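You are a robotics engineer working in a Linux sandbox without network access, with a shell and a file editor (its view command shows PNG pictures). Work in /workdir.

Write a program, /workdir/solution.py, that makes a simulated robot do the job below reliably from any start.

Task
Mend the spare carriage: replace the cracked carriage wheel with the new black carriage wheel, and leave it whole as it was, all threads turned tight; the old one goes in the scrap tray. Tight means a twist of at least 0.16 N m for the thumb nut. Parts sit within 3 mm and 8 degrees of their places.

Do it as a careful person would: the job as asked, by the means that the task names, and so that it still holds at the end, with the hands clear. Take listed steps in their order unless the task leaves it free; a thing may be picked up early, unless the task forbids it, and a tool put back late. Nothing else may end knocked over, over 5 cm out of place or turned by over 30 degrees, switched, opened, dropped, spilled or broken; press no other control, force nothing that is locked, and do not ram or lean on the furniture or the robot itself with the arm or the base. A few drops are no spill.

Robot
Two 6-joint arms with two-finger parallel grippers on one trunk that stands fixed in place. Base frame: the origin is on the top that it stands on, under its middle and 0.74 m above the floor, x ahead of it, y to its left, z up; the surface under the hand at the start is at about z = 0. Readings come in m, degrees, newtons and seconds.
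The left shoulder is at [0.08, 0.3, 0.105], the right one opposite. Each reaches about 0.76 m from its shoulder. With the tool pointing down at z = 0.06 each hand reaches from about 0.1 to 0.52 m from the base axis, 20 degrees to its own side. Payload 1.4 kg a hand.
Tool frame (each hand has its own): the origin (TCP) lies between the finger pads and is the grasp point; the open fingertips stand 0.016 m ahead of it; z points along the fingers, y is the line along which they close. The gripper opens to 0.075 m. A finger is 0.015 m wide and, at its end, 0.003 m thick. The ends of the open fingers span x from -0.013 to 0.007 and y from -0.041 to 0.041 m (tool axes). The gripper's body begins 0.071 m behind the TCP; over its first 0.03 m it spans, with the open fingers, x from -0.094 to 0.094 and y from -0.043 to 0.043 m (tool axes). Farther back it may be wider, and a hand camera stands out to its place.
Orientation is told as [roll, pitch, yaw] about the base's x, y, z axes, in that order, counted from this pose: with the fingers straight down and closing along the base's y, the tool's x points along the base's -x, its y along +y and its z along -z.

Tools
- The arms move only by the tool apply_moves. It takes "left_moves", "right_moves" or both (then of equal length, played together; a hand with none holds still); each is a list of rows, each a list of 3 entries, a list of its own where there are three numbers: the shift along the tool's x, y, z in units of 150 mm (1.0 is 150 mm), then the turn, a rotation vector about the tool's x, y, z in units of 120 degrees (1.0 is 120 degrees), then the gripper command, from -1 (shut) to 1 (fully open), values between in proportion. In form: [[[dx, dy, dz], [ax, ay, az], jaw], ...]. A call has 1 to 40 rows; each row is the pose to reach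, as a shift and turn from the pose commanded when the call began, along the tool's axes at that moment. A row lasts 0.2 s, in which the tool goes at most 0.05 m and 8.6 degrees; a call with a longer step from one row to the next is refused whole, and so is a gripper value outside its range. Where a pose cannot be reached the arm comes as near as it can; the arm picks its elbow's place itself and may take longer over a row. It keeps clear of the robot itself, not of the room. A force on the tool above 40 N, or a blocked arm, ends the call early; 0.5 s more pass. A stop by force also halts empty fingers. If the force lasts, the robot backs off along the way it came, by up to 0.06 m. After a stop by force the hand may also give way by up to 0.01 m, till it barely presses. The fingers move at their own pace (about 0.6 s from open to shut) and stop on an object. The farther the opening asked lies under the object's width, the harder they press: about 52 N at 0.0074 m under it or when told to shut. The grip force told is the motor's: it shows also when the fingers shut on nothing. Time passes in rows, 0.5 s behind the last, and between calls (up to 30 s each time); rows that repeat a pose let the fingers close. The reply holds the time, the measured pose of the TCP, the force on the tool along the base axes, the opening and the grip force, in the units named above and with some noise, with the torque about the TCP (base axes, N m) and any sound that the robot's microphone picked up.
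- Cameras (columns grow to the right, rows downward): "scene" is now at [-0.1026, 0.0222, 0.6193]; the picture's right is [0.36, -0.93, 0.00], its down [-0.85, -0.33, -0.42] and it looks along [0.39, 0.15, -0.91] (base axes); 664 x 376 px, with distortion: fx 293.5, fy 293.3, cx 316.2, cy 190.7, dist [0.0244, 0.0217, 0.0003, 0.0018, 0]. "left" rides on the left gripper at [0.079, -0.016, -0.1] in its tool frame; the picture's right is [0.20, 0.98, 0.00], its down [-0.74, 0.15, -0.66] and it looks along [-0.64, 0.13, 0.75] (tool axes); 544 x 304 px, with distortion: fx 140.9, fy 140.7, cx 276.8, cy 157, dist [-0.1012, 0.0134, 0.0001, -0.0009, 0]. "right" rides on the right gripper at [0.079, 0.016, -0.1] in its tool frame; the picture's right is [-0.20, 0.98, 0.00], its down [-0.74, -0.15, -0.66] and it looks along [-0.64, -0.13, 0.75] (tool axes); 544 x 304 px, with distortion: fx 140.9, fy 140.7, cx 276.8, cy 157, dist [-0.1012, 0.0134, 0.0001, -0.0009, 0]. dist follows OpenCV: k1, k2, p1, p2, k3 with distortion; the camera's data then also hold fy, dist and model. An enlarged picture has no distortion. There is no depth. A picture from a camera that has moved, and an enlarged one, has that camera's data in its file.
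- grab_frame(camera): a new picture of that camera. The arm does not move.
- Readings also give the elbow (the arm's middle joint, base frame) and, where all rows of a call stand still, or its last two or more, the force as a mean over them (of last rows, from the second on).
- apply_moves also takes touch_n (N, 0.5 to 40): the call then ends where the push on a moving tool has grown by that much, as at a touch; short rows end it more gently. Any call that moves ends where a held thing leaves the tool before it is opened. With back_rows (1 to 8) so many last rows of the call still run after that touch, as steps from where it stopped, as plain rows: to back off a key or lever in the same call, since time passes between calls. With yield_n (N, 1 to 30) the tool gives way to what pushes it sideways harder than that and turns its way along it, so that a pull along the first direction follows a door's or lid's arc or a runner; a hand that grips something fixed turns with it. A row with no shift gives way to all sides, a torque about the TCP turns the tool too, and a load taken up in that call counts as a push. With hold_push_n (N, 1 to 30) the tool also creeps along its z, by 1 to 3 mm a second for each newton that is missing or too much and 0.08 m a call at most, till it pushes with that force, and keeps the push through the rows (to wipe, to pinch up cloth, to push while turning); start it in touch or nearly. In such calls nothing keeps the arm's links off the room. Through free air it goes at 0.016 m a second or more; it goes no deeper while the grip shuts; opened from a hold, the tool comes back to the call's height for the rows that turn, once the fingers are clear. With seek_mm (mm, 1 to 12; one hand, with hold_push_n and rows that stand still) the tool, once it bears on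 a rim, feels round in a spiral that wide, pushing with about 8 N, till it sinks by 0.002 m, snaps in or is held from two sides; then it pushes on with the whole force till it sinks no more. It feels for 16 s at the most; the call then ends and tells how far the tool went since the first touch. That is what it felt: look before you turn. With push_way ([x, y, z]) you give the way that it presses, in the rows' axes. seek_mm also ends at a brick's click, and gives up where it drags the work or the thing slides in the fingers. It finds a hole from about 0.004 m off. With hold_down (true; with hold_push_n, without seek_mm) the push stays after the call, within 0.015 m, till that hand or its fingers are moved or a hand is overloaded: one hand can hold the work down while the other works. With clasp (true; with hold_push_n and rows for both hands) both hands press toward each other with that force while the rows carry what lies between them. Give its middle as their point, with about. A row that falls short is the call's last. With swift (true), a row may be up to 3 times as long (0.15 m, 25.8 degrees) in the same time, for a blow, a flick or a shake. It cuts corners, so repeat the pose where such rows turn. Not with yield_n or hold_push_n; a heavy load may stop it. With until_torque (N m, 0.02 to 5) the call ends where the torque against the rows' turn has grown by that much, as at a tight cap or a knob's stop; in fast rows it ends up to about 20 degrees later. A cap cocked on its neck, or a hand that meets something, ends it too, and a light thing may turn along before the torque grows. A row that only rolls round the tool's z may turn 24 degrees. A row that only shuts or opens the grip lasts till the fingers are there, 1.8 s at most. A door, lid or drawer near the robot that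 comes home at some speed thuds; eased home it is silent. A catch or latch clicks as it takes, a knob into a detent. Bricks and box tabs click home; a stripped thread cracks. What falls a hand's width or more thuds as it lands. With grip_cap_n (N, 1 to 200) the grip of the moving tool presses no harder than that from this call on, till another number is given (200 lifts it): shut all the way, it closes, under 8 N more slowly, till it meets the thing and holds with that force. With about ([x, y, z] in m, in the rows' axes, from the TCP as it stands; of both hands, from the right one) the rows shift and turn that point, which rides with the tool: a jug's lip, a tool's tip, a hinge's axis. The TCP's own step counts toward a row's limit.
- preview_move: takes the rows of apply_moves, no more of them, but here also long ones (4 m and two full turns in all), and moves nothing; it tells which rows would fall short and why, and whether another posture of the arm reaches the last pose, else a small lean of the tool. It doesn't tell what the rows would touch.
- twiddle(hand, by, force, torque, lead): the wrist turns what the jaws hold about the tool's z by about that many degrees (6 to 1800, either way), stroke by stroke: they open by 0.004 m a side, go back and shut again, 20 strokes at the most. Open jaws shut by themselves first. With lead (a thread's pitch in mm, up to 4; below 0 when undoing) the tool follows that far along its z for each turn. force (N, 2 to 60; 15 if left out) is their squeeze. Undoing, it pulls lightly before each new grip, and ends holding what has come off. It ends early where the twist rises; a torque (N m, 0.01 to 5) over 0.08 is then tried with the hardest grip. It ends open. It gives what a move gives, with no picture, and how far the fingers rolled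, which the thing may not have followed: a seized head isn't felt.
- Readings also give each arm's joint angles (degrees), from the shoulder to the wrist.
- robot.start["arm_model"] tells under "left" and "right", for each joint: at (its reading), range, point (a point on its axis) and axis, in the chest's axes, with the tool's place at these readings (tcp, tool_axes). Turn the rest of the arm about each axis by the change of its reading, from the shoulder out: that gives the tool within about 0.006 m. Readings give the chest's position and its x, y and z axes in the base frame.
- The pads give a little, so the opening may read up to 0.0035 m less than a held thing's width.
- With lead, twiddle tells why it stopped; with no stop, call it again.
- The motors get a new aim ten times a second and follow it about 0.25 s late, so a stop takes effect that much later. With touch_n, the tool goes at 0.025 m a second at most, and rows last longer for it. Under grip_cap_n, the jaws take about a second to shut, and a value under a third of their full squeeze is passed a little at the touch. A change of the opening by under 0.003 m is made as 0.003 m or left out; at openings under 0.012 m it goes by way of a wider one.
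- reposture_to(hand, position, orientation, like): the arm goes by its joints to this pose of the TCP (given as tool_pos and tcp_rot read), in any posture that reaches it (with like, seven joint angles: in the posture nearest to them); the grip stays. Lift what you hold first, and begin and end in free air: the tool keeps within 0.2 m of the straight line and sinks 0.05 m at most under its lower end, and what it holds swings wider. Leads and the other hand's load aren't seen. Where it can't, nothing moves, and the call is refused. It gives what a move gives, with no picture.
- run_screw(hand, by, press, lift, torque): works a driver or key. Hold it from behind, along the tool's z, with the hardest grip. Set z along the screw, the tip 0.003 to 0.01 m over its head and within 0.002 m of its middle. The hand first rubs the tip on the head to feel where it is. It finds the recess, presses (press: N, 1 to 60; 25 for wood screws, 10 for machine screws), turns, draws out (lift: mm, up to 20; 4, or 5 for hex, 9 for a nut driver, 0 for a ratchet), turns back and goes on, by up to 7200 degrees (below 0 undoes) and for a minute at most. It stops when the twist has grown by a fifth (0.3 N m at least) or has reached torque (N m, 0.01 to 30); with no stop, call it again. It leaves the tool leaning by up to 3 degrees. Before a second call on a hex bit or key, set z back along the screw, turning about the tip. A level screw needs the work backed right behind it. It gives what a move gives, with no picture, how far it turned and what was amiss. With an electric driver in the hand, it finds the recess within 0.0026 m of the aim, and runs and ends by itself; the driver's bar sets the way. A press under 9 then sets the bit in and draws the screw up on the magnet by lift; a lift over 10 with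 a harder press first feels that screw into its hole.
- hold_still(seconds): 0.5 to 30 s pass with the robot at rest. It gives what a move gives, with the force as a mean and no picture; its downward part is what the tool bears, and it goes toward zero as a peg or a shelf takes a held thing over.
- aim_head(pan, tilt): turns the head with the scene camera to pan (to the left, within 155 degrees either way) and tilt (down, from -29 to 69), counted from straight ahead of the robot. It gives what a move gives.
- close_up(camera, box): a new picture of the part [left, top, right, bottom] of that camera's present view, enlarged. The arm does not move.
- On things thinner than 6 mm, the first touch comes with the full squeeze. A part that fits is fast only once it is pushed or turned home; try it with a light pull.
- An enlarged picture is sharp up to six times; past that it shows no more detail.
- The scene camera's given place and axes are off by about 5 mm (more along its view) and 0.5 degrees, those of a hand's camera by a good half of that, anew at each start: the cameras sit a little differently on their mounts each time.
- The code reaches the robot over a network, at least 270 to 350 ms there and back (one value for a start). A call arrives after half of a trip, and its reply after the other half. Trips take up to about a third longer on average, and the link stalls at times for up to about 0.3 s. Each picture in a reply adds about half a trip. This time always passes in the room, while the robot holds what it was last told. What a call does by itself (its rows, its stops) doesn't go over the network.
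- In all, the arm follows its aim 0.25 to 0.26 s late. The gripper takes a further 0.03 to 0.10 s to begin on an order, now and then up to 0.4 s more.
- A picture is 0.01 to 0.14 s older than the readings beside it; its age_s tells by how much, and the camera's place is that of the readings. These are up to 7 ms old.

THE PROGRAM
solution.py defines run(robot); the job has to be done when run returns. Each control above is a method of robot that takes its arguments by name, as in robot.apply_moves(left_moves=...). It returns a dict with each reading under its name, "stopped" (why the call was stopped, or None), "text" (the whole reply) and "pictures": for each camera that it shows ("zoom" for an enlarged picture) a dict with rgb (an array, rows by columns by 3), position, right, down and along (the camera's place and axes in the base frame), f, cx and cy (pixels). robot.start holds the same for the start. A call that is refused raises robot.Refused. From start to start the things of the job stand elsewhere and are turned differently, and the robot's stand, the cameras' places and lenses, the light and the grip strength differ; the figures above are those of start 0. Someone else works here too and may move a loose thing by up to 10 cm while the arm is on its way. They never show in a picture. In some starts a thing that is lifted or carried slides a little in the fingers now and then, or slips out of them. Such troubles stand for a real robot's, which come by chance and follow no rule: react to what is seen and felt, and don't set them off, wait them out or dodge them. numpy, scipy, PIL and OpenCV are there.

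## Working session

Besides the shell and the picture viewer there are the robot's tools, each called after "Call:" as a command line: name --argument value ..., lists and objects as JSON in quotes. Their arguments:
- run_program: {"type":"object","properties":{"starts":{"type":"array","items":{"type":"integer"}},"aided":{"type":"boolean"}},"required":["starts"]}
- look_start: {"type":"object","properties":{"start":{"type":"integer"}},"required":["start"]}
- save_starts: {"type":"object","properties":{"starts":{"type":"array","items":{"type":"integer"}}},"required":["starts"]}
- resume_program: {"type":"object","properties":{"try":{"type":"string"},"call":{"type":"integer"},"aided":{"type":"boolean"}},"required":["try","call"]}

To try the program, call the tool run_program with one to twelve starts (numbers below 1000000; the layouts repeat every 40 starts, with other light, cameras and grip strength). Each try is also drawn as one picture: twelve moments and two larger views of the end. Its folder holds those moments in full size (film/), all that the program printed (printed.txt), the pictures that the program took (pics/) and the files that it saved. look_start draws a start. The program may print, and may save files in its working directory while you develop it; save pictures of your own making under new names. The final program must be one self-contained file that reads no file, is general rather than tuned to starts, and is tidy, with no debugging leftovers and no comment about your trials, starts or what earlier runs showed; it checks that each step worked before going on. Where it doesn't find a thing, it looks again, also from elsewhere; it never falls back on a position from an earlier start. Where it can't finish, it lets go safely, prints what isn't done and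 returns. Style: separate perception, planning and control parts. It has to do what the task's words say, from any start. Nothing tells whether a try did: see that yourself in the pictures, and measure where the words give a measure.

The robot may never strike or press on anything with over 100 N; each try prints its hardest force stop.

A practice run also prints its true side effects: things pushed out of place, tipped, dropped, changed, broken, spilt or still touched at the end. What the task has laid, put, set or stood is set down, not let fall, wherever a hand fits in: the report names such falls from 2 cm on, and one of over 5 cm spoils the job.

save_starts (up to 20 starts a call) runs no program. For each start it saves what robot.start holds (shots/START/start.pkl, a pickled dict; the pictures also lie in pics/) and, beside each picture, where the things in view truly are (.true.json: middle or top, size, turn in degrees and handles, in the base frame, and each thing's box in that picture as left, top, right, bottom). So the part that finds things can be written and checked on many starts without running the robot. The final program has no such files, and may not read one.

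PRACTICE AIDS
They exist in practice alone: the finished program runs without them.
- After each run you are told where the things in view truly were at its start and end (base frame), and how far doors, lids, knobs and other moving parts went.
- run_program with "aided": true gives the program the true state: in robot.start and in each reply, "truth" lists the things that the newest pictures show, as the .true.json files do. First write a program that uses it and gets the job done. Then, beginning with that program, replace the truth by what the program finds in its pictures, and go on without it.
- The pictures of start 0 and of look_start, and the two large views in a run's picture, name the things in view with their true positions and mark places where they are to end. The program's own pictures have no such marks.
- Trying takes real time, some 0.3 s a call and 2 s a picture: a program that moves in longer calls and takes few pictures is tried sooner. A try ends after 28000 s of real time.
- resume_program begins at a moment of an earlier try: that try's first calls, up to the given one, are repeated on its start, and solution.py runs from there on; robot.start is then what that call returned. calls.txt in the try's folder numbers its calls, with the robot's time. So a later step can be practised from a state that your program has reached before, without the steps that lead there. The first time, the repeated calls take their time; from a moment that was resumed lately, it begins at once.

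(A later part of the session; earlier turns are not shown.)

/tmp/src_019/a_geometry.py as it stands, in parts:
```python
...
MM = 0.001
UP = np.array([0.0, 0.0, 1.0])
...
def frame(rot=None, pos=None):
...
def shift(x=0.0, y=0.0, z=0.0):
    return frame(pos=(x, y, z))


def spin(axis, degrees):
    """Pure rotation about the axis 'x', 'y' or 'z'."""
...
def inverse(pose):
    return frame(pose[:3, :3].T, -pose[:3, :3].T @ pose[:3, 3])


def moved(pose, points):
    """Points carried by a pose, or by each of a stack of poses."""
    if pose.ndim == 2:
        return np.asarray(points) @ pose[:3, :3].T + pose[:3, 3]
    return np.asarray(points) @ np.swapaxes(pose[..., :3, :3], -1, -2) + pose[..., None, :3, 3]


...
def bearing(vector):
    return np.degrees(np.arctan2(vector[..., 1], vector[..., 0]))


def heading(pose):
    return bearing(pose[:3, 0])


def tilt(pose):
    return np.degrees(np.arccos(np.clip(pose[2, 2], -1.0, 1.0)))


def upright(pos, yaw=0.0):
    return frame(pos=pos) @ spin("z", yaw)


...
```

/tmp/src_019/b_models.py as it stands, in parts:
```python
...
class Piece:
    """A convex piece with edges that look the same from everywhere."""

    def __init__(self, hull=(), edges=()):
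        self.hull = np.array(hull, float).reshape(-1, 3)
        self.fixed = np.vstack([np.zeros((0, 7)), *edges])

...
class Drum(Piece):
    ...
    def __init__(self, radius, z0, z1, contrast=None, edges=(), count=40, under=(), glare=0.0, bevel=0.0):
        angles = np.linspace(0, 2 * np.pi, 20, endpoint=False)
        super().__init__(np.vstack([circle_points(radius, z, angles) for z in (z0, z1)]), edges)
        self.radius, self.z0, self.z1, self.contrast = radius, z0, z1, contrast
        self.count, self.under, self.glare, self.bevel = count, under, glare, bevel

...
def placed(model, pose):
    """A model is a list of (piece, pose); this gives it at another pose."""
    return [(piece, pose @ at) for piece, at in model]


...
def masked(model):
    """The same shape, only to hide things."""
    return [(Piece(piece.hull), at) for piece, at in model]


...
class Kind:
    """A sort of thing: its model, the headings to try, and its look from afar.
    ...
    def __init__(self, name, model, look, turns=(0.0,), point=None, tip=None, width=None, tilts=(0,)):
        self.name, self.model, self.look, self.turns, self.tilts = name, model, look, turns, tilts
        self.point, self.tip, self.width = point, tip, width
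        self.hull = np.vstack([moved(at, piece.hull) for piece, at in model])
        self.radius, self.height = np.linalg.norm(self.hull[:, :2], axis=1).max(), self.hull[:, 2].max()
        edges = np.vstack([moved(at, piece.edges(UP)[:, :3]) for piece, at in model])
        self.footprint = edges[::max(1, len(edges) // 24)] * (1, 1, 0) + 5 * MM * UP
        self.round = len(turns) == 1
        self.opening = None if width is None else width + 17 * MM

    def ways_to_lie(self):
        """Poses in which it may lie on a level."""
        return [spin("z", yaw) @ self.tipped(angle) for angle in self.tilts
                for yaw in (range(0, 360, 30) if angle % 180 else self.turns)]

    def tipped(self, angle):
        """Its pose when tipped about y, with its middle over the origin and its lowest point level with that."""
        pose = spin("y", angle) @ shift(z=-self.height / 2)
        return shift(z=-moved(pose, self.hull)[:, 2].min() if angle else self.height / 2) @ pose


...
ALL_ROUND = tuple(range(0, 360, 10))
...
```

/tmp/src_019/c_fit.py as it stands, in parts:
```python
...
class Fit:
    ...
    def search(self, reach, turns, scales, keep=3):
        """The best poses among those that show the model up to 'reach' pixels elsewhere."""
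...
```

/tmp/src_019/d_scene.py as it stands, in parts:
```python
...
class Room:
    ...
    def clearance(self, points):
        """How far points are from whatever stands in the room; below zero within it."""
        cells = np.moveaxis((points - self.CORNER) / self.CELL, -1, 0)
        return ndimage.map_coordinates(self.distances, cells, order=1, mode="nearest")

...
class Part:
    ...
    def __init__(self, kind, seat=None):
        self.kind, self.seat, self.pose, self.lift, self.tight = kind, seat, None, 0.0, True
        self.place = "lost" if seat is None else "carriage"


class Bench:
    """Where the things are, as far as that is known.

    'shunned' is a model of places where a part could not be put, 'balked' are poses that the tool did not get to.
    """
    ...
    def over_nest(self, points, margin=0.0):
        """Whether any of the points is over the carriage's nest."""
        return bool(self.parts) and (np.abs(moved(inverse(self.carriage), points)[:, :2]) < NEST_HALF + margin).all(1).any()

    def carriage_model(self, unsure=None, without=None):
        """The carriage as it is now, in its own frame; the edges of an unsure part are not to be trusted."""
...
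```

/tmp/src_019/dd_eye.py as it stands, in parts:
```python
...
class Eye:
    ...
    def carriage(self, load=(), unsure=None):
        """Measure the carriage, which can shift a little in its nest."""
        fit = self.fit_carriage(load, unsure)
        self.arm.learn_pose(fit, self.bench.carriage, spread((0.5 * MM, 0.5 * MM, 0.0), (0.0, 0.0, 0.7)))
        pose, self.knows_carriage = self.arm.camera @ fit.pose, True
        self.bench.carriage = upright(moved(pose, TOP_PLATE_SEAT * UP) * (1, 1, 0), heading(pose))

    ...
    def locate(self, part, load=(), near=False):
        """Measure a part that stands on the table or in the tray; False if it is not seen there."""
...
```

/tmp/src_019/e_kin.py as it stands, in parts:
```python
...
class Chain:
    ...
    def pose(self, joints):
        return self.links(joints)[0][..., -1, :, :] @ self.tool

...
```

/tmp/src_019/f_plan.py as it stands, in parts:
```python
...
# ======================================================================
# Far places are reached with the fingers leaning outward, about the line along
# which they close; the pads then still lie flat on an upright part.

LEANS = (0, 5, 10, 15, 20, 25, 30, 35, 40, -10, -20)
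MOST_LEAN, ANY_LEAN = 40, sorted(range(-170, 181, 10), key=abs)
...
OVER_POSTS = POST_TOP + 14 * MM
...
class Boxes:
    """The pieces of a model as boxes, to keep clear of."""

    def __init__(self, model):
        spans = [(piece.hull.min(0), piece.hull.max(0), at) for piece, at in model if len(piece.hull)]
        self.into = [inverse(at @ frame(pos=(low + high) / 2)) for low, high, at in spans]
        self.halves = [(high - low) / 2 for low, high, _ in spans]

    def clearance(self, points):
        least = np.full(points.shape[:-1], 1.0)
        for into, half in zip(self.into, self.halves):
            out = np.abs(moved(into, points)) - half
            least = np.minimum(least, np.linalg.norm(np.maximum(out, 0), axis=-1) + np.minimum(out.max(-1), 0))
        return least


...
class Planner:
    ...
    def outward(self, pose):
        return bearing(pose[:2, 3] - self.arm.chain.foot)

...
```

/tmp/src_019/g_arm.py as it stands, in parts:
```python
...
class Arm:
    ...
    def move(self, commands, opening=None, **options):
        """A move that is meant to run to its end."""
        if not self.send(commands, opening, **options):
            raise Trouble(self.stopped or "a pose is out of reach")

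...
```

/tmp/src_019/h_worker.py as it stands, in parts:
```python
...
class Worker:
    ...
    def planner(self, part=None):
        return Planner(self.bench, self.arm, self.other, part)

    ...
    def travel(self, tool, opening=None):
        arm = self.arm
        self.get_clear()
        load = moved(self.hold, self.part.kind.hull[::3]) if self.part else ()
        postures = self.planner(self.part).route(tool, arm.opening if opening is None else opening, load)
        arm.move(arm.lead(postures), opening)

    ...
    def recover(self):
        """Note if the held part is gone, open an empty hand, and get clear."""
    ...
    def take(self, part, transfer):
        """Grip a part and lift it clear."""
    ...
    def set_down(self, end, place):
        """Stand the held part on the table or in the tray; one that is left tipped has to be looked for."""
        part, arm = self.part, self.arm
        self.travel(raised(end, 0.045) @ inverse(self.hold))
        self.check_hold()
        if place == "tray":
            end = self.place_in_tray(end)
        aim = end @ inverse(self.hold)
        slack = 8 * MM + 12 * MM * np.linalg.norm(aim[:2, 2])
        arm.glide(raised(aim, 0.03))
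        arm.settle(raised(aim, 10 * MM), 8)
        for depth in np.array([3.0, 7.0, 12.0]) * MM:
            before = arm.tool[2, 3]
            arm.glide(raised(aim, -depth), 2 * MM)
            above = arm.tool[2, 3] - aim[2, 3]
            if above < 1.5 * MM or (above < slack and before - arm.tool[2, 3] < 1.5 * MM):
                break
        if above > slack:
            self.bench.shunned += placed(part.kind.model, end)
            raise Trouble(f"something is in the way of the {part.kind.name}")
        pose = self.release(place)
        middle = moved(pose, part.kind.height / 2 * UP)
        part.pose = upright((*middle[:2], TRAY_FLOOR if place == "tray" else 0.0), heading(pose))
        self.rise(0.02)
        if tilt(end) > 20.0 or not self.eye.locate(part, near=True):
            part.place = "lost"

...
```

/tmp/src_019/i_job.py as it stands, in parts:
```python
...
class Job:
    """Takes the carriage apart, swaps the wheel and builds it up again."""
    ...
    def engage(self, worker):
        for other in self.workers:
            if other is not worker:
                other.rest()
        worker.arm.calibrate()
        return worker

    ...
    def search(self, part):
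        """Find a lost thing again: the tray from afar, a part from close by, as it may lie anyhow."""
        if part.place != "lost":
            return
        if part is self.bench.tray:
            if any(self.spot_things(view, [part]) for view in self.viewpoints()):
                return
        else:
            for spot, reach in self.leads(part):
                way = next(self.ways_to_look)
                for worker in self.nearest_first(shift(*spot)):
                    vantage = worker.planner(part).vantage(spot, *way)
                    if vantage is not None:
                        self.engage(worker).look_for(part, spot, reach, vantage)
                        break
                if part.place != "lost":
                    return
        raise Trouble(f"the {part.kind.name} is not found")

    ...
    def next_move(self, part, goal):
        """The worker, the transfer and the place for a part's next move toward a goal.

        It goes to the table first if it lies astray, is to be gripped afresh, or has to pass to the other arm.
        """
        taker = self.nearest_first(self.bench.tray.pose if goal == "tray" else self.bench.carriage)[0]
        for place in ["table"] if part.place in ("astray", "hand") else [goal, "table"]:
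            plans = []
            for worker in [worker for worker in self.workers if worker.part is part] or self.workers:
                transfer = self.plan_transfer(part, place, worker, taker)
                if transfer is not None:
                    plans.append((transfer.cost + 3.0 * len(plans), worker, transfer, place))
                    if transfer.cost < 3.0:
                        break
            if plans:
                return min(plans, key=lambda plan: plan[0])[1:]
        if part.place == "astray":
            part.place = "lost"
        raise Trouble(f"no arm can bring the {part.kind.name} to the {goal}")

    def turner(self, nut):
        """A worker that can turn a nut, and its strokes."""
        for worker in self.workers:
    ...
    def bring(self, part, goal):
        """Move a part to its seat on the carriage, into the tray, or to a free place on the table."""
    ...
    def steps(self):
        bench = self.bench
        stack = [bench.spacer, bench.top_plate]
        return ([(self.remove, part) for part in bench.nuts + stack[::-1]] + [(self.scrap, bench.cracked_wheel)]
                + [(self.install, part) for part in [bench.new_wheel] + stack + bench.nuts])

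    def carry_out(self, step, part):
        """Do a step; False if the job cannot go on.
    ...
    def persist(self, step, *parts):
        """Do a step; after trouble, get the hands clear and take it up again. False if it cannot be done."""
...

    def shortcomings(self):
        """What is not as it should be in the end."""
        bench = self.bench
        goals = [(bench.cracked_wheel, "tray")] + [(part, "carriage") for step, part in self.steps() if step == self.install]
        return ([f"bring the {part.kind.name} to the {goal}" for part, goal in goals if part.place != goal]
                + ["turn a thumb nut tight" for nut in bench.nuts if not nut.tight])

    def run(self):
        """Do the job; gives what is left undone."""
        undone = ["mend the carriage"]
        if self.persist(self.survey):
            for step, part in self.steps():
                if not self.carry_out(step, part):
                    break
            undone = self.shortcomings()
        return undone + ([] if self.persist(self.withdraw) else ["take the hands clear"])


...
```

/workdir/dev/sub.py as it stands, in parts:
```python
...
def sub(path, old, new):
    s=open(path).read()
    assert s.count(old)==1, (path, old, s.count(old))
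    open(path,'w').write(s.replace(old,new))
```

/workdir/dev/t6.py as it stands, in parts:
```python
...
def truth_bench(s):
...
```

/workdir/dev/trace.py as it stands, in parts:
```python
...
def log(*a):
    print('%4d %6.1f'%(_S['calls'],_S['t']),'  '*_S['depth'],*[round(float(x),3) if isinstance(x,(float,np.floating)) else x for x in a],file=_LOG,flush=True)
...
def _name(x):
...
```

View /workdir/runs/019_start68/film.png

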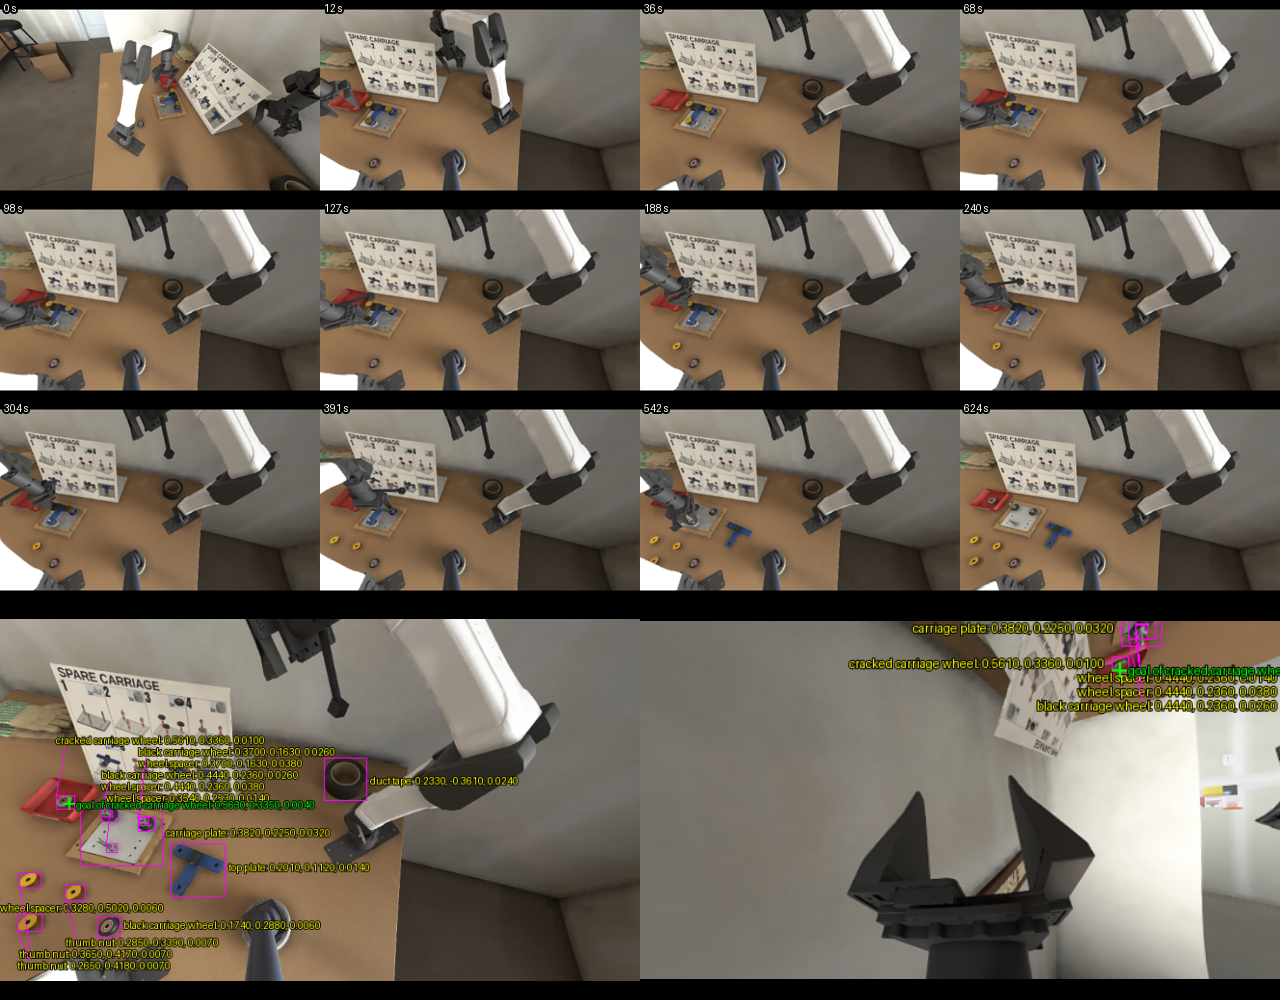

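```bash
cd /workdir; sed -n 95,129p src/a_geometry.py; cat dev/inject.py; for d in runs/01[2-9]_*; do grep -B12 "TROUBLE.*left the tool" $d/log.txt | grep -E "set_down|fit_on|TROUBLE" | tail -2 | head -1 | sed "s|^|$d |" | cut -c1-110; grep -A4 "TROUBLE.*left the tool" $d/log.txt | grep -E "remove|install|scrap" | cut -c1-60; done
```

```text
def gap(a, b):
    """Distance and angle between two poses."""
    twist = to_twist(inverse(a) @ b)
    return np.linalg.norm(twist[:3]), np.degrees(np.linalg.norm(twist[3:]))


def wrapped(degrees, period=360.0):
    return (degrees + period / 2) % period - period / 2


def bearing(vector):
    return np.degrees(np.arctan2(vector[..., 1], vector[..., 0]))


def heading(pose):
    return bearing(pose[:3, 0])


def tilt(pose):
    return np.degrees(np.arccos(np.clip(pose[2, 2], -1.0, 1.0)))


def upright(pos, yaw=0.0):
    return frame(pos=pos) @ spin("z", yaw)


def turned_like(pose, like):
    """A pose turned about its own z so that its x comes nearest to that of another."""
    return pose @ spin("z", bearing(pose[:3, :3].T @ like[:3, 0]))


def unit(vectors):
    vectors = np.asarray(vectors, float)
    return vectors / np.maximum(np.linalg.norm(vectors, axis=-1, keepdims=True), 1e-12)


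# test only: let go of the held part on purpose, somewhere along its way
_rng=None; _INJ={'left':None,'budget':0,'job':None}
_CHANCE=0.75
_persist=Job.persist
def _persist2(self,step,*parts):
    global _rng
    if _rng is None: _rng=np.random.default_rng(int(abs(self.robot.start['left_tool_pos'][0])*1e5)+_SEED)
    _INJ.update(job=self,budget=int(_rng.random()<_CHANCE),left=None)
    return _persist(self,step,*parts)
Job.persist=_persist2
_send3=Arm.send
def _send4(self,commands,opening=None,**k):
    job=_INJ['job']; w=job and next(w for w in job.workers if w.arm is self)
    if w and w.part is not None and _INJ['budget'] and len(commands) and self.in_step:
        if _INJ['left'] is None: _INJ['left']=_rng.uniform(0.008,0.035) if _rng.random()<0.45 else _rng.uniform(0.035,0.25)
        way=np.vstack([self.aim[None,:3,3],self.chain.pose(np.array(commands)+self.sag)[:,:3,3]]); run=np.cumsum(np.linalg.norm(np.diff(way,axis=0),axis=1))
        if run[-1]>_INJ['left']:
            n=int(np.searchsorted(run,_INJ['left']))+1; _INJ['budget']=0
            _send3(self,commands[:n])
            log('!! INJECT drop of',w.part.kind.name,'at',_name(self.tool@w.hold))
            self.jaw=float(2*(self.opening+0.006)/0.075-1); _send3(self,list(commands[n-1:n+2])); _send3(self,[],0.0)
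            self.stopped='the held thing left the tool (injected)'; self.aim,self.play,self.in_step=self.read,np.zeros(6),False
            return False
        _INJ['left']-=run[-1]
    return _send3(self,commands,opening,**k)
Arm.send=_send4
_SEED=1
runs/016_start124  203  465.1  !! TROUBLE stopped in row 11 (left hand): the held thing left the tool; the com
 205  467.5  > remove  top plate(lost 0.0)
runs/017_start1  376  815.4  > set_down right [270.0 -290.0 0.0 h3 t0.0] table
  80  168.9  > remove  thumb nut(hand 7.5)
 143  314.6  > remove  thumb nut(lost 7.5)
 221  483.5  > remove  thumb nut(lost 7.5)
 301  626.8  > remove  spacer(hand 0.0)
runs/017_start11  327  648.8    > set_down left [623.1 226.5 4.0 h-7 t0.0] tray
  73  155.1  > remove  thumb nut(lost 7.5)
 150  310.1  > remove  thumb nut(lost 7.5)
 233  482.4  > remove  thumb nut(lost 7.5)
 332  655.8  > scrap  cracked wheel(lost 0.0)
runs/017_start12  443  883.7  !! TROUBLE the held thing left the tool (injected)
  75  162.2  > remove  thumb nut(lost 7.5)
 146  317.0  > remove  thumb nut(lost 7.5)
 223  495.5  > remove  thumb nut(lost 7.5)
 272  585.4  > remove  top plate(lost 0.0)
 319  668.4  > remove  spacer(lost 0.0)
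 345  708.2  > scrap  cracked wheel(lost 0.0)
 386  784.7  > install  new wheel(lost 0.0)
 445  886.1  > install  spacer(lost 0.0)
 499  978.9  > install  top plate(lost 0.0)
runs/017_start14  129  304.1    > set_down left [270.0 250.0 0.0 h-13 t0.0] table
 134  311.1  > remove  thumb nut(lost 7.5)
runs/018_start41  266  586.0    > fit_on right [266.5 -122.6 20.0 h41 t0.0]
 269  590.9  > install  new wheel(lost 0.0)
runs/018_start63  181  427.9  !! TROUBLE stopped in row 8 (left hand): the held thing left the tool; the comma
 183  430.2  > remove  thumb nut(lost 7.5)
 623 1342.9  > install  thumb nut(lost 7.5)
runs/018_start64  355  785.7  !! TROUBLE stopped in row 5 (left hand): the held thing left the tool; the comma
 359  790.8  > install  thumb nut(lost 7.5)
runs/018_start67  457 1005.0    > fit_on left [450.3 233.7 53.0 h-10 t0.0]
 460 1011.6  > install  thumb nut(lost 7.5)
runs/018_start82  181  430.3    > set_down right [310.0 -370.0 0.0 h-16 t0.0] table
 184  435.4  > remove  thumb nut(lost 7.5)
runs/019_start46  381  774.0  !! TROUBLE stopped in row 6 (right hand): the held thing left the tool; the comm
 383  776.2  > install  thumb nut(lost 7.5)
runs/019_start72  182  440.9    > set_down left [270.0 430.0 0.0 h32 t0.0] table
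 185  446.3  > remove  thumb nut(lost 7.5)
```

```bash
cd /workdir; cat > /tmp/e2.py <<'E'
from sub import sub
B,P,W,J,S='src/b_models.py','src/f_plan.py','src/h_worker.py','src/i_job.py','src/d_scene.py'
sub(P,'LEANS = (0, 5, 10, 15, 20, 25, 30, 35, 40, -10, -20)','LEANS = (0, 5, 10, 15, 20, 25, 30, 35, 40, -10, -20, -30, -40)')
sub(P,'''# Far places are reached with the fingers leaning outward, about the line along
# which they close; the pads then still lie flat on an upright part.''','''# Far places are reached with the fingers leaning outward, near ones with them
# leaning inward, about the line along which they close; the pads then still lie
# flat on an upright part.''')
sub(P,'''    """The pieces of a model as boxes, to keep clear of."""
''','''    """The pieces of a model as boxes and cylinders, to keep clear of."""
''')
sub(P,'''        spans = [(piece.hull.min(0), piece.hull.max(0), at) for piece, at in model if len(piece.hull)]
        self.into = [inverse(at @ frame(pos=(low + high) / 2)) for low, high, at in spans]
        self.halves = [(high - low) / 2 for low, high, _ in spans]
''','''        self.solids = [(inverse(at @ frame(pos=(piece.hull.min(0) + piece.hull.max(0)) / 2)), np.ptp(piece.hull, axis=0) / 2,
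                        piece.round) for piece, at in model if len(piece.hull)]
''')
sub(P,'''        for into, half in zip(self.into, self.halves):
            out = np.abs(moved(into, points)) - half
''','''        for into, half, is_round in self.solids:
            way = np.abs(moved(into, points))
            out = np.stack([np.hypot(way[..., 0], way[..., 1]), way[..., 2]], -1) - half[1:] if is_round else way - half
''')
sub(B,'''    def __init__(self, hull=(), edges=()):
        self.hull = np.array(hull, float).reshape(-1, 3)
''','''    def __init__(self, hull=(), edges=(), is_round=False):
        self.hull, self.round = np.array(hull, float).reshape(-1, 3), is_round
''')
sub(B,'''for z in (z0, z1)]), edges)
        self.radius''','''for z in (z0, z1)]), edges, True)
        self.radius''')
sub(B,'''[(Piece(piece.hull), at) for piece, at in model]''','''[(Piece(piece.hull, is_round=piece.round), at) for piece, at in model]''')
sub(B,'''        self.round = len(turns) == 1
''','''        self.round, self.flat = len(turns) == 1, self
''')
sub(B,'''    def ways_to_lie(self):''','''    def on_edge(self):
        """A round kind as one that stands on its edge and is gripped by its faces, and the former's pose in the latter."""
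        stand = shift(z=self.radius) @ spin("x", 90) @ shift(z=-self.height / 2)
        kind = Kind(self.name, placed(self.model, stand), self.look, ALL_ROUND,
                    point=self.radius * UP, tip=self.radius - 5 * MM, width=self.height)
        kind.flat = self
        return kind, stand

    def ways_to_lie(self):''')
sub(S,'''        self.place = "lost" if seat is None else "carriage"
''','''        self.place = "lost" if seat is None else "carriage"

    def regard_on_edge(self):
        """Think of a tipped round part as standing on its edge."""
        self.kind, stand = self.kind.on_edge()
        self.pose = self.pose @ spin("z", bearing(self.pose[2, :2]) - 90.0) @ inverse(stand)
''')
sub(W,'''        if tilt(end) > 20.0 or not self.eye.locate(part, near=True):''','''        if tilt(end) > 20.0 or part.kind is not part.kind.flat or not self.eye.locate(part, near=True):''')
sub(J,'''        if part.place != "lost":
            return
        if part is self.bench.tray:''','''        if part.place != "lost":
            return
        part.kind = part.kind.flat
        if part is self.bench.tray:''')
sub(J,'''        if part.place == "astray":
            part.place = "lost"
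        raise''','''        if part.place == "astray":
            if part.kind.round and 40.0 < tilt(part.pose) < 140.0:
                part.regard_on_edge()
                return self.next_move(part, goal)
            part.place = "lost"
        raise''')
sub(J,'''        It goes to the table first if it lies astray, is to be gripped afresh, or has to pass to the other arm.
''','''        It goes to the table first if it lies astray, is to be gripped afresh, or has to pass to the other arm.
        One that stands on its edge with no room at its rim is taken by its faces.
''')
sub(J,'''            for step, part in self.steps():
                if not self.carry_out(step, part):
                    break
            undone = self.shortcomings()
''','''            for _ in range(2):
                if all(self.carry_out(step, part) for step, part in self.steps()) or not self.is_nut_trapped():
                    break
            undone = self.shortcomings()
''')
sub(J,'''    def shortcomings(self):''','''    def is_nut_trapped(self):
        """Whether a nut was lost where it may lie under the top plate, so that this has to come off once more."""
        bench = self.bench
        return bench.top_plate.place == "carriage" and any(
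            nut.place == "lost" and bench.over_nest([nut.pose[:3, 3]], 0.05) for nut in bench.nuts)

    def shortcomings(self):''')
E
PYTHONPATH=/workdir/dev python3 /tmp/e2.py && cd dev && cat > t30.py <<'E'
"""offline Monte Carlo: plans for parts that lie on or beside the carriage"""
from t6 import *
rng=np.random.default_rng(1)
for s in map(int,sys.argv[1:]):
    job=truth_bench(s); b=job.bench
    for n in b.nuts: n.place='lost'
    for name,part,plate in (('nut',b.nuts[0],True),('nut',b.nuts[0],False),('spacer',b.spacer,False),('wheel',b.new_wheel,False)):
        b.top_plate.place='carriage' if plate else 'lost'
        if name!='nut': b.spacer.place='lost'
        if name=='wheel': b.cracked_wheel.place='lost'
        part.place='lost'; kind=part.kind
        solid=Boxes(placed(b.carriage_model()[1:],b.carriage))
        for tl in (0,90)+((180,) if name=='nut' else ()):
            res=collections.Counter(); bad=[]
            while sum(res.values())<14:
                xy=rng.uniform(-1,1,2)*(.07,.08); pose=b.carriage@upright((*xy,.0084),rng.uniform(0,360))@kind.tipped(tl+rng.normal())
                c=solid.clearance(moved(pose,kind.hull)).min()
                if c<0 or c>.012 and not (plate and abs(xy[1])<.03): continue
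                part.kind,part.place,part.pose=kind,'astray',pose
                try:
                    w,t,pl=job.next_move(part,'table'); res['edge' if part.kind is not kind else 'ok']+=1
                except Trouble: res['none']+=1; bad.append((xy*1e3).round().astype(int).tolist())
                part.kind,part.place=kind,'lost'
            print(s,name,'plate' if plate else '',tl,dict(res),bad,flush=True)
E
time python3 t30.py 32 & python3 t30.py 0 > /tmp/o0; wait; cat /tmp/o0
```

```text
32 nut plate 0 {'ok': 13, 'none': 1} [[55, -12]]
32 nut plate 90 {'edge': 2, 'ok': 12} []
32 nut plate 180 {'ok': 14} []
32 nut  0 {'ok': 14} []
32 nut  90 {'edge': 4, 'ok': 10} []
32 nut  180 {'ok': 14} []
32 spacer  0 {'ok': 14} []
32 spacer  90 {'ok': 12, 'edge': 2} []
32 wheel  0 {'ok': 14} []
32 wheel  90 {'ok': 12, 'edge': 2} []
0 nut plate 0 {'ok': 12, 'none': 2} [[65, 36], [55, -12]]
0 nut plate 90 {'edge': 3, 'ok': 11} []
0 nut plate 180 {'ok': 14} []
0 nut  0 {'ok': 14} []
0 nut  90 {'edge': 4, 'ok': 10} []
0 nut  180 {'ok': 14} []
0 spacer  0 {'ok': 14} []
0 spacer  90 {'ok': 13, 'edge': 1} []
0 wheel  0 {'ok': 14} []
0 wheel  90 {'ok': 12, 'edge': 2} []
real	2m36.755s
user	2m34.769s
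sys	0m0.158s
```

```bash
cd /workdir; cat > dev/drops.py <<'E'

# test only: let go of parts on purpose over the carriage, and fetch them again
def _drop_test(self):
    b=self.bench; rng=np.random.default_rng(int(abs(self.robot.start['left_tool_pos'][0])*1e5)+_SEED); out=[]
    if not self.persist(self.survey): return ['survey']
    def near_foot():
        part=b.new_wheel; self.search(part)
        if part.place!='hand':
            w,t,pl=self.next_move(part,'carriage'); log('!! PLAN wheel',w.arm.side,_name(t),pl)
            if pl=='carriage': return
            self.engage(w).take(part,t); w.set_down(t.end,pl)
        self.bring(part,'table')
    out.append('wheel%d'%self.persist(near_foot))
    def drop(part):
        self.bring(part,'table')
        w,t,pl=self.next_move(part,'table'); self.engage(w).take(part,t)
        r=0.07 if part.kind.round else 0.12
        xy=rng.uniform(-1,1,2)*r; p=moved(b.carriage,(*xy,OVER_POSTS))
        w.travel(upright(p,heading(t.start) if not part.kind.round else w.planner().outward(shift(*p))+rng.uniform(-50,50))@inverse(w.hold))
        log('!! INJECT drop of',part.kind.name,'at',xy*1e3)
        w.arm.move([],w.arm.opening+0.006); w.arm.move([],0.0); w.recover()
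    def cycle(part,n):
        if not self.persist(self.remove,part): out.append(part.kind.name+' remove failed'); return False
        for k in range(n):
            t0=_S['t']
            if not self.persist(drop,part): out.append(part.kind.name+' take failed'); return False
            ok=self.persist(self.remove,part); out.append('%s:%d(%.0fs)'%(part.kind.name[-5:],ok,_S['t']-t0)); log('!! RESULT',out[-1])
            if not ok: return False
        return True
    for nut in b.nuts: cycle(nut,_N[0])
    cycle(b.top_plate,_N[1])
    if b.top_plate.place!='carriage':
        for nut in b.nuts:
            if nut.place!='table': out.append('late%d'%self.persist(self.remove,nut))
        cycle(b.spacer,_N[2]); cycle(b.cracked_wheel,_N[3])
    return out
Job.run=_drop_test
_SEED=1; _N=(2,2,2,2)
E
dev/build.sh dev/trace.py dev/drops.py; cat dev/build.sh
```

```text
#!/bin/bash
# usage: build.sh [extra files]
cd /workdir; cat src/*.py "$@" > solution.py; python3 -m py_compile solution.py && rm -rf __pycache__
```

Call:
run_program --starts '[28,32,3,25]' --aided true

```text
start 28: the program ran to its end; ended at 2102 s after 1196 calls; force stops 0; side effects: none; picture: runs/020_start28/film.png
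truly, at the start (base frame, m): black carriage wheel middle [0.174, 0.288, 0.006], turned -167.0 degrees; wheel spacer middle [0.444, 0.238, 0.014], turned -135.0 degrees; wheel spacer middle [0.444, 0.238, 0.038], turned -135.0 degrees; black carriage wheel middle [0.444, 0.238, 0.026], turned -135.0 degrees; wheel spacer middle [0.371, 0.164, 0.014], turned -135.0 degrees; black carriage wheel middle [0.371, 0.164, 0.026], turned -135.0 degrees; top plate middle [0.38, 0.228, 0.058], turned -135.0 degrees; thumb nut middle [0.354, 0.255, 0.06], turned -135.0 degrees; thumb nut middle [0.444, 0.238, 0.06], turned -135.0 degrees; thumb nut middle [0.371, 0.164, 0.06], turned -135.0 degrees; cracked carriage wheel middle [0.354, 0.255, 0.026], turned -135.0 degrees; scrap tray top [0.563, 0.335, 0.004], turned -134.0 degrees; carriage plate middle [0.382, 0.226, 0.032], turned -135.0 degrees; scrap tray middle [0.563, 0.335, 0.015], turned -134.0 degrees; duct tape middle [0.233, -0.361, 0.024], turned -115.0 degrees; leaflet middle [0.532, 0.041, 0.133], turned -130.0 degrees
truly, at the end (base frame, m): wheel spacer middle [0.352, 0.254, 0.014], turned -134.0 degrees; black carriage wheel middle [0.174, 0.288, 0.006], turned -167.0 degrees; black carriage wheel middle [0.443, 0.237, 0.026], turned -136.0 degrees; wheel spacer middle [0.369, 0.164, 0.038], turned -135.0 degrees; black carriage wheel middle [0.369, 0.164, 0.026], turned -135.0 degrees; top plate middle [0.318, 0.444, 0.014], turned -59.0 degrees; thumb nut middle [0.234, 0.126, 0.007], turned 115.0 degrees; thumb nut middle [0.296, 0.344, 0.007], turned -46.0 degrees; thumb nut middle [0.404, 0.286, 0.015], turned -89.0 degrees; cracked carriage wheel middle [0.213, 0.025, 0.006], turned -156.0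 degrees; scrap tray top [0.563, 0.335, 0.004], turned -134.0 degrees; carriage plate middle [0.381, 0.226, 0.032], turned -135.0 degrees; leaflet middle [0.532, 0.044, 0.133], turned -131.0 degrees; duct tape middle [0.233, -0.361, 0.024], turned -115.0 degrees
Trouble: the thumb nut does not come between the fingers
Trouble: the thumb nut does not come between the fingers
Trouble: no arm can bring the thumb nut to the table
Trouble: no arm can bring the thumb nut to the table
Trouble: the thumb nut does not come between the fingers
Trouble: no arm can bring the thumb nut to the table
Trouble: the thumb nut is not where it was
Trouble: the thumb nut is not where it was
Trouble: the thumb nut is not where it was
Trouble: the thumb nut is not where it was
Trouble: stopped in row 20 (left hand): the held thing left the tool; the commanded pose is now the measured one
Trouble: the thumb nut is not where it was
Trouble: the thumb nut is not where it was
Trouble: the thumb nut is not where it was
Trouble: the thumb nut is not where it was
Trouble: stopped in row 1 (left hand): the held thing left the tool; the commanded pose is now the measured one
Trouble: the thumb nut is not where it was
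Trouble: the thumb nut is not where it was
Trouble: the thumb nut is not where it was
Trouble: the thumb nut is not where it was
Trouble: the spacer is not where it was
Trouble: the spacer is not found
Trouble: the spacer is not where it was
Trouble: the spacer is not where it was
Trouble: no arm can bring the spacer to the table
Trouble: the spacer is not where it was
Not done: wheel1; b nut:1(100s); b nut:1(68s); b nut:1(176s); b nut:0(203s); b nut:0(98s); plate:1(70s); plate:1(98s); late1; late0; pacer:0(408s); wheel:1(75s); wheel:1(78s)

start 32: the program ran to its end; ended at 2200 s after 1311 calls; force stops 0; side effects: none; picture: runs/020_start32/film.png
truly, at the start (base frame, m): black carriage wheel middle [0.131, 0.194, 0.006], turned 75.0 degrees; wheel spacer middle [0.444, 0.238, 0.014], turned -135.0 degrees; wheel spacer middle [0.444, 0.238, 0.038], turned -135.0 degrees; black carriage wheel middle [0.444, 0.238, 0.026], turned -135.0 degrees; wheel spacer middle [0.371, 0.164, 0.014], turned -135.0 degrees; wheel spacer middle [0.371, 0.164, 0.038], turned -135.0 degrees; black carriage wheel middle [0.371, 0.164, 0.026], turned -135.0 degrees; top plate middle [0.38, 0.228, 0.058], turned -135.0 degrees; thumb nut middle [0.354, 0.255, 0.06], turned -135.0 degrees; thumb nut middle [0.444, 0.238, 0.06], turned -135.0 degrees; thumb nut middle [0.371, 0.164, 0.06], turned -135.0 degrees; cracked carriage wheel middle [0.354, 0.255, 0.026], turned -135.0 degrees; scrap tray top [0.548, 0.41, 0.004], turned -105.0 degrees; carriage plate middle [0.382, 0.226, 0.032], turned -135.0 degrees; scrap tray middle [0.548, 0.41, 0.015], turned -105.0 degrees; duct tape middle [0.233, -0.361, 0.024], turned -115.0 degrees
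truly, at the end (base frame, m): wheel spacer middle [0.353, 0.254, 0.014], turned -145.0 degrees; wheel spacer middle [0.273, 0.431, 0.006], turned 97.0 degrees; black carriage wheel middle [0.131, 0.194, 0.006], turned 75.0 degrees; wheel spacer middle [0.443, 0.237, 0.014], turned -136.0 degrees; wheel spacer middle [0.443, 0.237, 0.038], turned -135.0 degrees; black carriage wheel middle [0.443, 0.237, 0.026], turned -136.0 degrees; wheel spacer middle [0.369, 0.163, 0.038], turned -135.0 degrees; black carriage wheel middle [0.369, 0.163, 0.026], turned -140.0 degrees; top plate middle [0.247, 0.058, 0.014], turned -143.0 degrees; thumb nut middle [0.477, 0.146, 0.007], turned -97.0 degrees; thumb nut middle [0.294, 0.355, 0.007], turned 4.0 degrees; thumb nut middle [0.349, 0.41, 0.007], turned 43.0 degrees; cracked carriage wheel middle [0.331, 0.509, 0.006], turned 17.0 degrees; scrap tray top [0.548, 0.41, 0.004], turned -105.0 degrees; scrap tray middle [0.548, 0.41, 0.015], turned -105.0 degrees; carriage plate middle [0.381, 0.226, 0.032], turned -135.0 degrees
Trouble: no arm can bring the thumb nut to the table
Trouble: no arm can bring the thumb nut to the table
Trouble: no arm can bring the thumb nut to the table
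Trouble: no arm can bring the thumb nut to the table
Trouble: no arm can bring the thumb nut to the table
Trouble: no arm can bring the thumb nut to the table
Trouble: no arm can bring the thumb nut to the table
Trouble: the thumb nut does not come between the fingers
Trouble: no arm can bring the thumb nut to the table
Trouble: no arm can bring the thumb nut to the table
Trouble: the spacer is not found
Trouble: the spacer is not where it was
Trouble: the spacer is not found
Trouble: the spacer is not where it was
Trouble: the spacer does not come between the fingers
Trouble: the spacer is not gripped
Trouble: the spacer is not where it was
Trouble: the cracked wheel does not come between the fingers
Not done: wheel1; b nut:1(30s); b nut:1(49s); b nut:0(65s); b nut:0(120s); plate:1(91s); plate:1(75s); late1; late1; pacer:1(270s); pacer:1(414s); wheel:1(114s); wheel:1(91s)

start 3: the program ran to its end; ended at 3174 s after 1846 calls; force stops 0; side effects: none; picture: runs/020_start3/film.png
truly, at the start (base frame, m): wheel spacer middle [0.32, -0.07, 0.014], turned -90.0 degrees; wheel spacer middle [0.32, -0.07, 0.038], turned -90.0 degrees; black carriage wheel middle [0.411, -0.322, 0.006], turned -146.0 degrees; wheel spacer middle [0.396, -0.018, 0.014], turned -90.0 degrees; wheel spacer middle [0.396, -0.018, 0.038], turned -90.0 degrees; black carriage wheel middle [0.396, -0.018, 0.026], turned -90.0 degrees; black carriage wheel middle [0.396, -0.122, 0.026], turned -90.0 degrees; top plate middle [0.358, -0.07, 0.058], turned -90.0 degrees; thumb nut middle [0.32, -0.07, 0.06], turned -90.0 degrees; thumb nut middle [0.396, -0.018, 0.06], turned -90.0 degrees; thumb nut middle [0.396, -0.122, 0.06], turned -90.0 degrees; cracked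 carriage wheel middle [0.32, -0.07, 0.026], turned -90.0 degrees; scrap tray top [0.393, 0.186, 0.004], turned -115.0 degrees; scrap tray middle [0.393, 0.186, 0.015], turned -115.0 degrees; carriage plate middle [0.36, -0.07, 0.032], turned -90.0 degrees; work gloves middle [0.654, 0.428, 0.013], turned -80.0 degrees
truly, at the end (base frame, m): wheel spacer middle [0.319, -0.07, 0.014], turned -82.0 degrees; wheel spacer middle [0.342, -0.02, 0.014], turned -46.0 degrees; black carriage wheel middle [0.411, -0.322, 0.006], turned -146.0 degrees; wheel spacer middle [0.397, -0.018, 0.014], turned -94.0 degrees; wheel spacer middle [0.396, -0.019, 0.038], turned -91.0 degrees; black carriage wheel middle [0.397, -0.019, 0.026], turned -91.0 degrees; wheel spacer middle [0.395, -0.123, 0.014], turned -78.0 degrees; wheel spacer middle [0.395, -0.123, 0.038], turned -78.0 degrees; black carriage wheel middle [0.395, -0.123, 0.026], turned -78.0 degrees; top plate middle [0.468, -0.106, 0.026], turned 11.0 degrees; thumb nut middle [0.207, -0.092, 0.007], turned -123.0 degrees; thumb nut middle [0.451, -0.069, 0.013], turned -94.0 degrees; thumb nut middle [0.366, -0.02, 0.02], turned -101.0 degrees; cracked carriage wheel middle [0.326, -0.25, 0.006], turned 163.0 degrees; scrap tray top [0.393, 0.186, 0.004], turned -115.0 degrees; carriage plate middle [0.36, -0.07, 0.032], turned -91.0 degrees
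Trouble: stopped in row 8 (right hand): the held thing left the tool; the commanded pose is now the measured one
Trouble: the thumb nut does not come between the fingers
Trouble: the thumb nut is not where it was
Trouble: the thumb nut is not found
Trouble: the thumb nut is not found
Trouble: the thumb nut is not where it was
Trouble: the thumb nut is not found
Trouble: the thumb nut is not found
Trouble: the thumb nut is not where it was
Trouble: the thumb nut is not where it was
Trouble: the thumb nut is not found
Trouble: the thumb nut is not where it was
Trouble: the thumb nut is not found
Trouble: the thumb nut is not where it was
Trouble: the thumb nut is not where it was
Trouble: the thumb nut does not come between the fingers
Trouble: the thumb nut is not where it was
Trouble: the thumb nut does not come between the fingers
Trouble: the thumb nut is not where it was
Trouble: the thumb nut is not where it was
Trouble: no arm can bring the top plate to the table
Trouble: the top plate does not come between the fingers
Trouble: no arm can bring the top plate to the table
Trouble: no arm can bring the top plate to the table
Trouble: no arm can bring the top plate to the table
Trouble: the thumb nut is not where it was
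Trouble: the thumb nut is not where it was
Trouble: the thumb nut is not where it was
Trouble: the thumb nut is not where it was
Trouble: the thumb nut is not where it was
Trouble: the thumb nut is not where it was
Trouble: the thumb nut is not where it was
Trouble: stopped in row 6 (right hand): the held thing left the tool; the commanded pose is now the measured one
Trouble: the thumb nut is not where it was
Trouble: the thumb nut is not where it was
Trouble: the spacer is not where it was
Trouble: the spacer is not found
Trouble: the spacer is not where it was
Trouble: the spacer does not come between the fingers
Trouble: the spacer does not come between the fingers
Trouble: the spacer is not where it was
Trouble: the spacer is not where it was
Not done: wheel1; b nut:1(321s); b nut:0(458s); b nut:1(70s); b nut:0(441s); b nut:0(248s); plate:0(154s); late0; late1; late0; pacer:0(414s); wheel:1(68s); wheel:1(112s)

start 25: the program ran to its end; ended at 887 s after 593 calls; force stops 1, the hardest at 40 N; side effects: cart plate was pushed out of place; picture: runs/020_start25/film.png
truly, at the start (base frame, m): black carriage wheel middle [0.331, -0.104, 0.006], turned -29.0 degrees; wheel spacer middle [0.479, 0.132, 0.014], turned -135.0 degrees; wheel spacer middle [0.479, 0.132, 0.038], turned -135.0 degrees; black carriage wheel middle [0.479, 0.132, 0.026], turned -135.0 degrees; wheel spacer middle [0.406, 0.058, 0.014], turned -135.0 degrees; wheel spacer middle [0.406, 0.058, 0.038], turned -135.0 degrees; black carriage wheel middle [0.406, 0.058, 0.026], turned -135.0 degrees; top plate middle [0.416, 0.122, 0.058], turned -135.0 degrees; thumb nut middle [0.389, 0.148, 0.06], turned -135.0 degrees; thumb nut middle [0.479, 0.132,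 0.06], turned -135.0 degrees; thumb nut middle [0.406, 0.058, 0.06], turned -135.0 degrees; cracked carriage wheel middle [0.389, 0.148, 0.026], turned -135.0 degrees; scrap tray top [0.588, 0.268, 0.004], turned -134.0 degrees; carriage plate middle [0.417, 0.12, 0.032], turned -135.0 degrees; scrap tray middle [0.588, 0.268, 0.015], turned -134.0 degrees; duct tape middle [0.269, -0.467, 0.024], turned -115.0 degrees
truly, at the end (base frame, m): black carriage wheel middle [0.331, -0.104, 0.006], turned -29.0 degrees; wheel spacer middle [0.269, 0.329, 0.038], turned -34.0 degrees; black carriage wheel middle [0.269, 0.329, 0.026], turned -33.0 degrees; wheel spacer middle [0.354, 0.269, 0.014], turned -34.0 degrees; wheel spacer middle [0.354, 0.269, 0.038], turned -36.0 degrees; black carriage wheel middle [0.354, 0.269, 0.026], turned -34.0 degrees; top plate middle [0.29, 0.268, 0.058], turned -35.0 degrees; thumb nut middle [0.412, 0.055, 0.007], turned -43.0 degrees; thumb nut middle [0.269, 0.329, 0.06], turned -35.0 degrees; thumb nut middle [0.354, 0.269, 0.06], turned -35.0 degrees; cracked carriage wheel middle [0.268, 0.236, 0.026], turned -35.0 degrees; scrap tray top [0.588, 0.268, 0.004], turned -134.0 degrees; leaflet middle [0.613, -0.028, 0.133], turned -134.0 degrees; carriage plate middle [0.291, 0.269, 0.032], turned -35.0 degrees; scrap tray middle [0.588, 0.268, 0.015], turned -134.0 degrees; duct tape middle [0.269, -0.467, 0.024], turned -115.0 degrees
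Trouble: the thumb nut is not where it was
Trouble: the thumb nut has left the fingers
Trouble: stopped in row 15 (left hand): the force on the tool passed its limit at 40 N (the readings are from after the stop); the commanded pose is now the measured one
Trouble: the thumb nut is not where it was
Trouble: the thumb nut is not found
Trouble: the thumb nut is not found
Trouble: the thumb nut is not found
Trouble: the thumb nut is not found
Trouble: the hand camera does not show the carriage
Trouble: the hand camera does not show the carriage
Trouble: the hand camera does not show the carriage
Trouble: the hand camera does not show the carriage
Trouble: the hand camera does not show the carriage
Trouble: the hand camera does not show the carriage
Trouble: the hand camera does not show the carriage
Trouble: the hand camera does not show the carriage
Trouble: the hand camera does not show the carriage
Trouble: the hand camera does not show the carriage
Trouble: the hand camera does not show the carriage
Trouble: the hand camera does not show the carriage
Not done: wheel1; b nut:1(136s); b nut:0(529s); thumb nut remove failed; thumb nut remove failed; top plate remove failed
```

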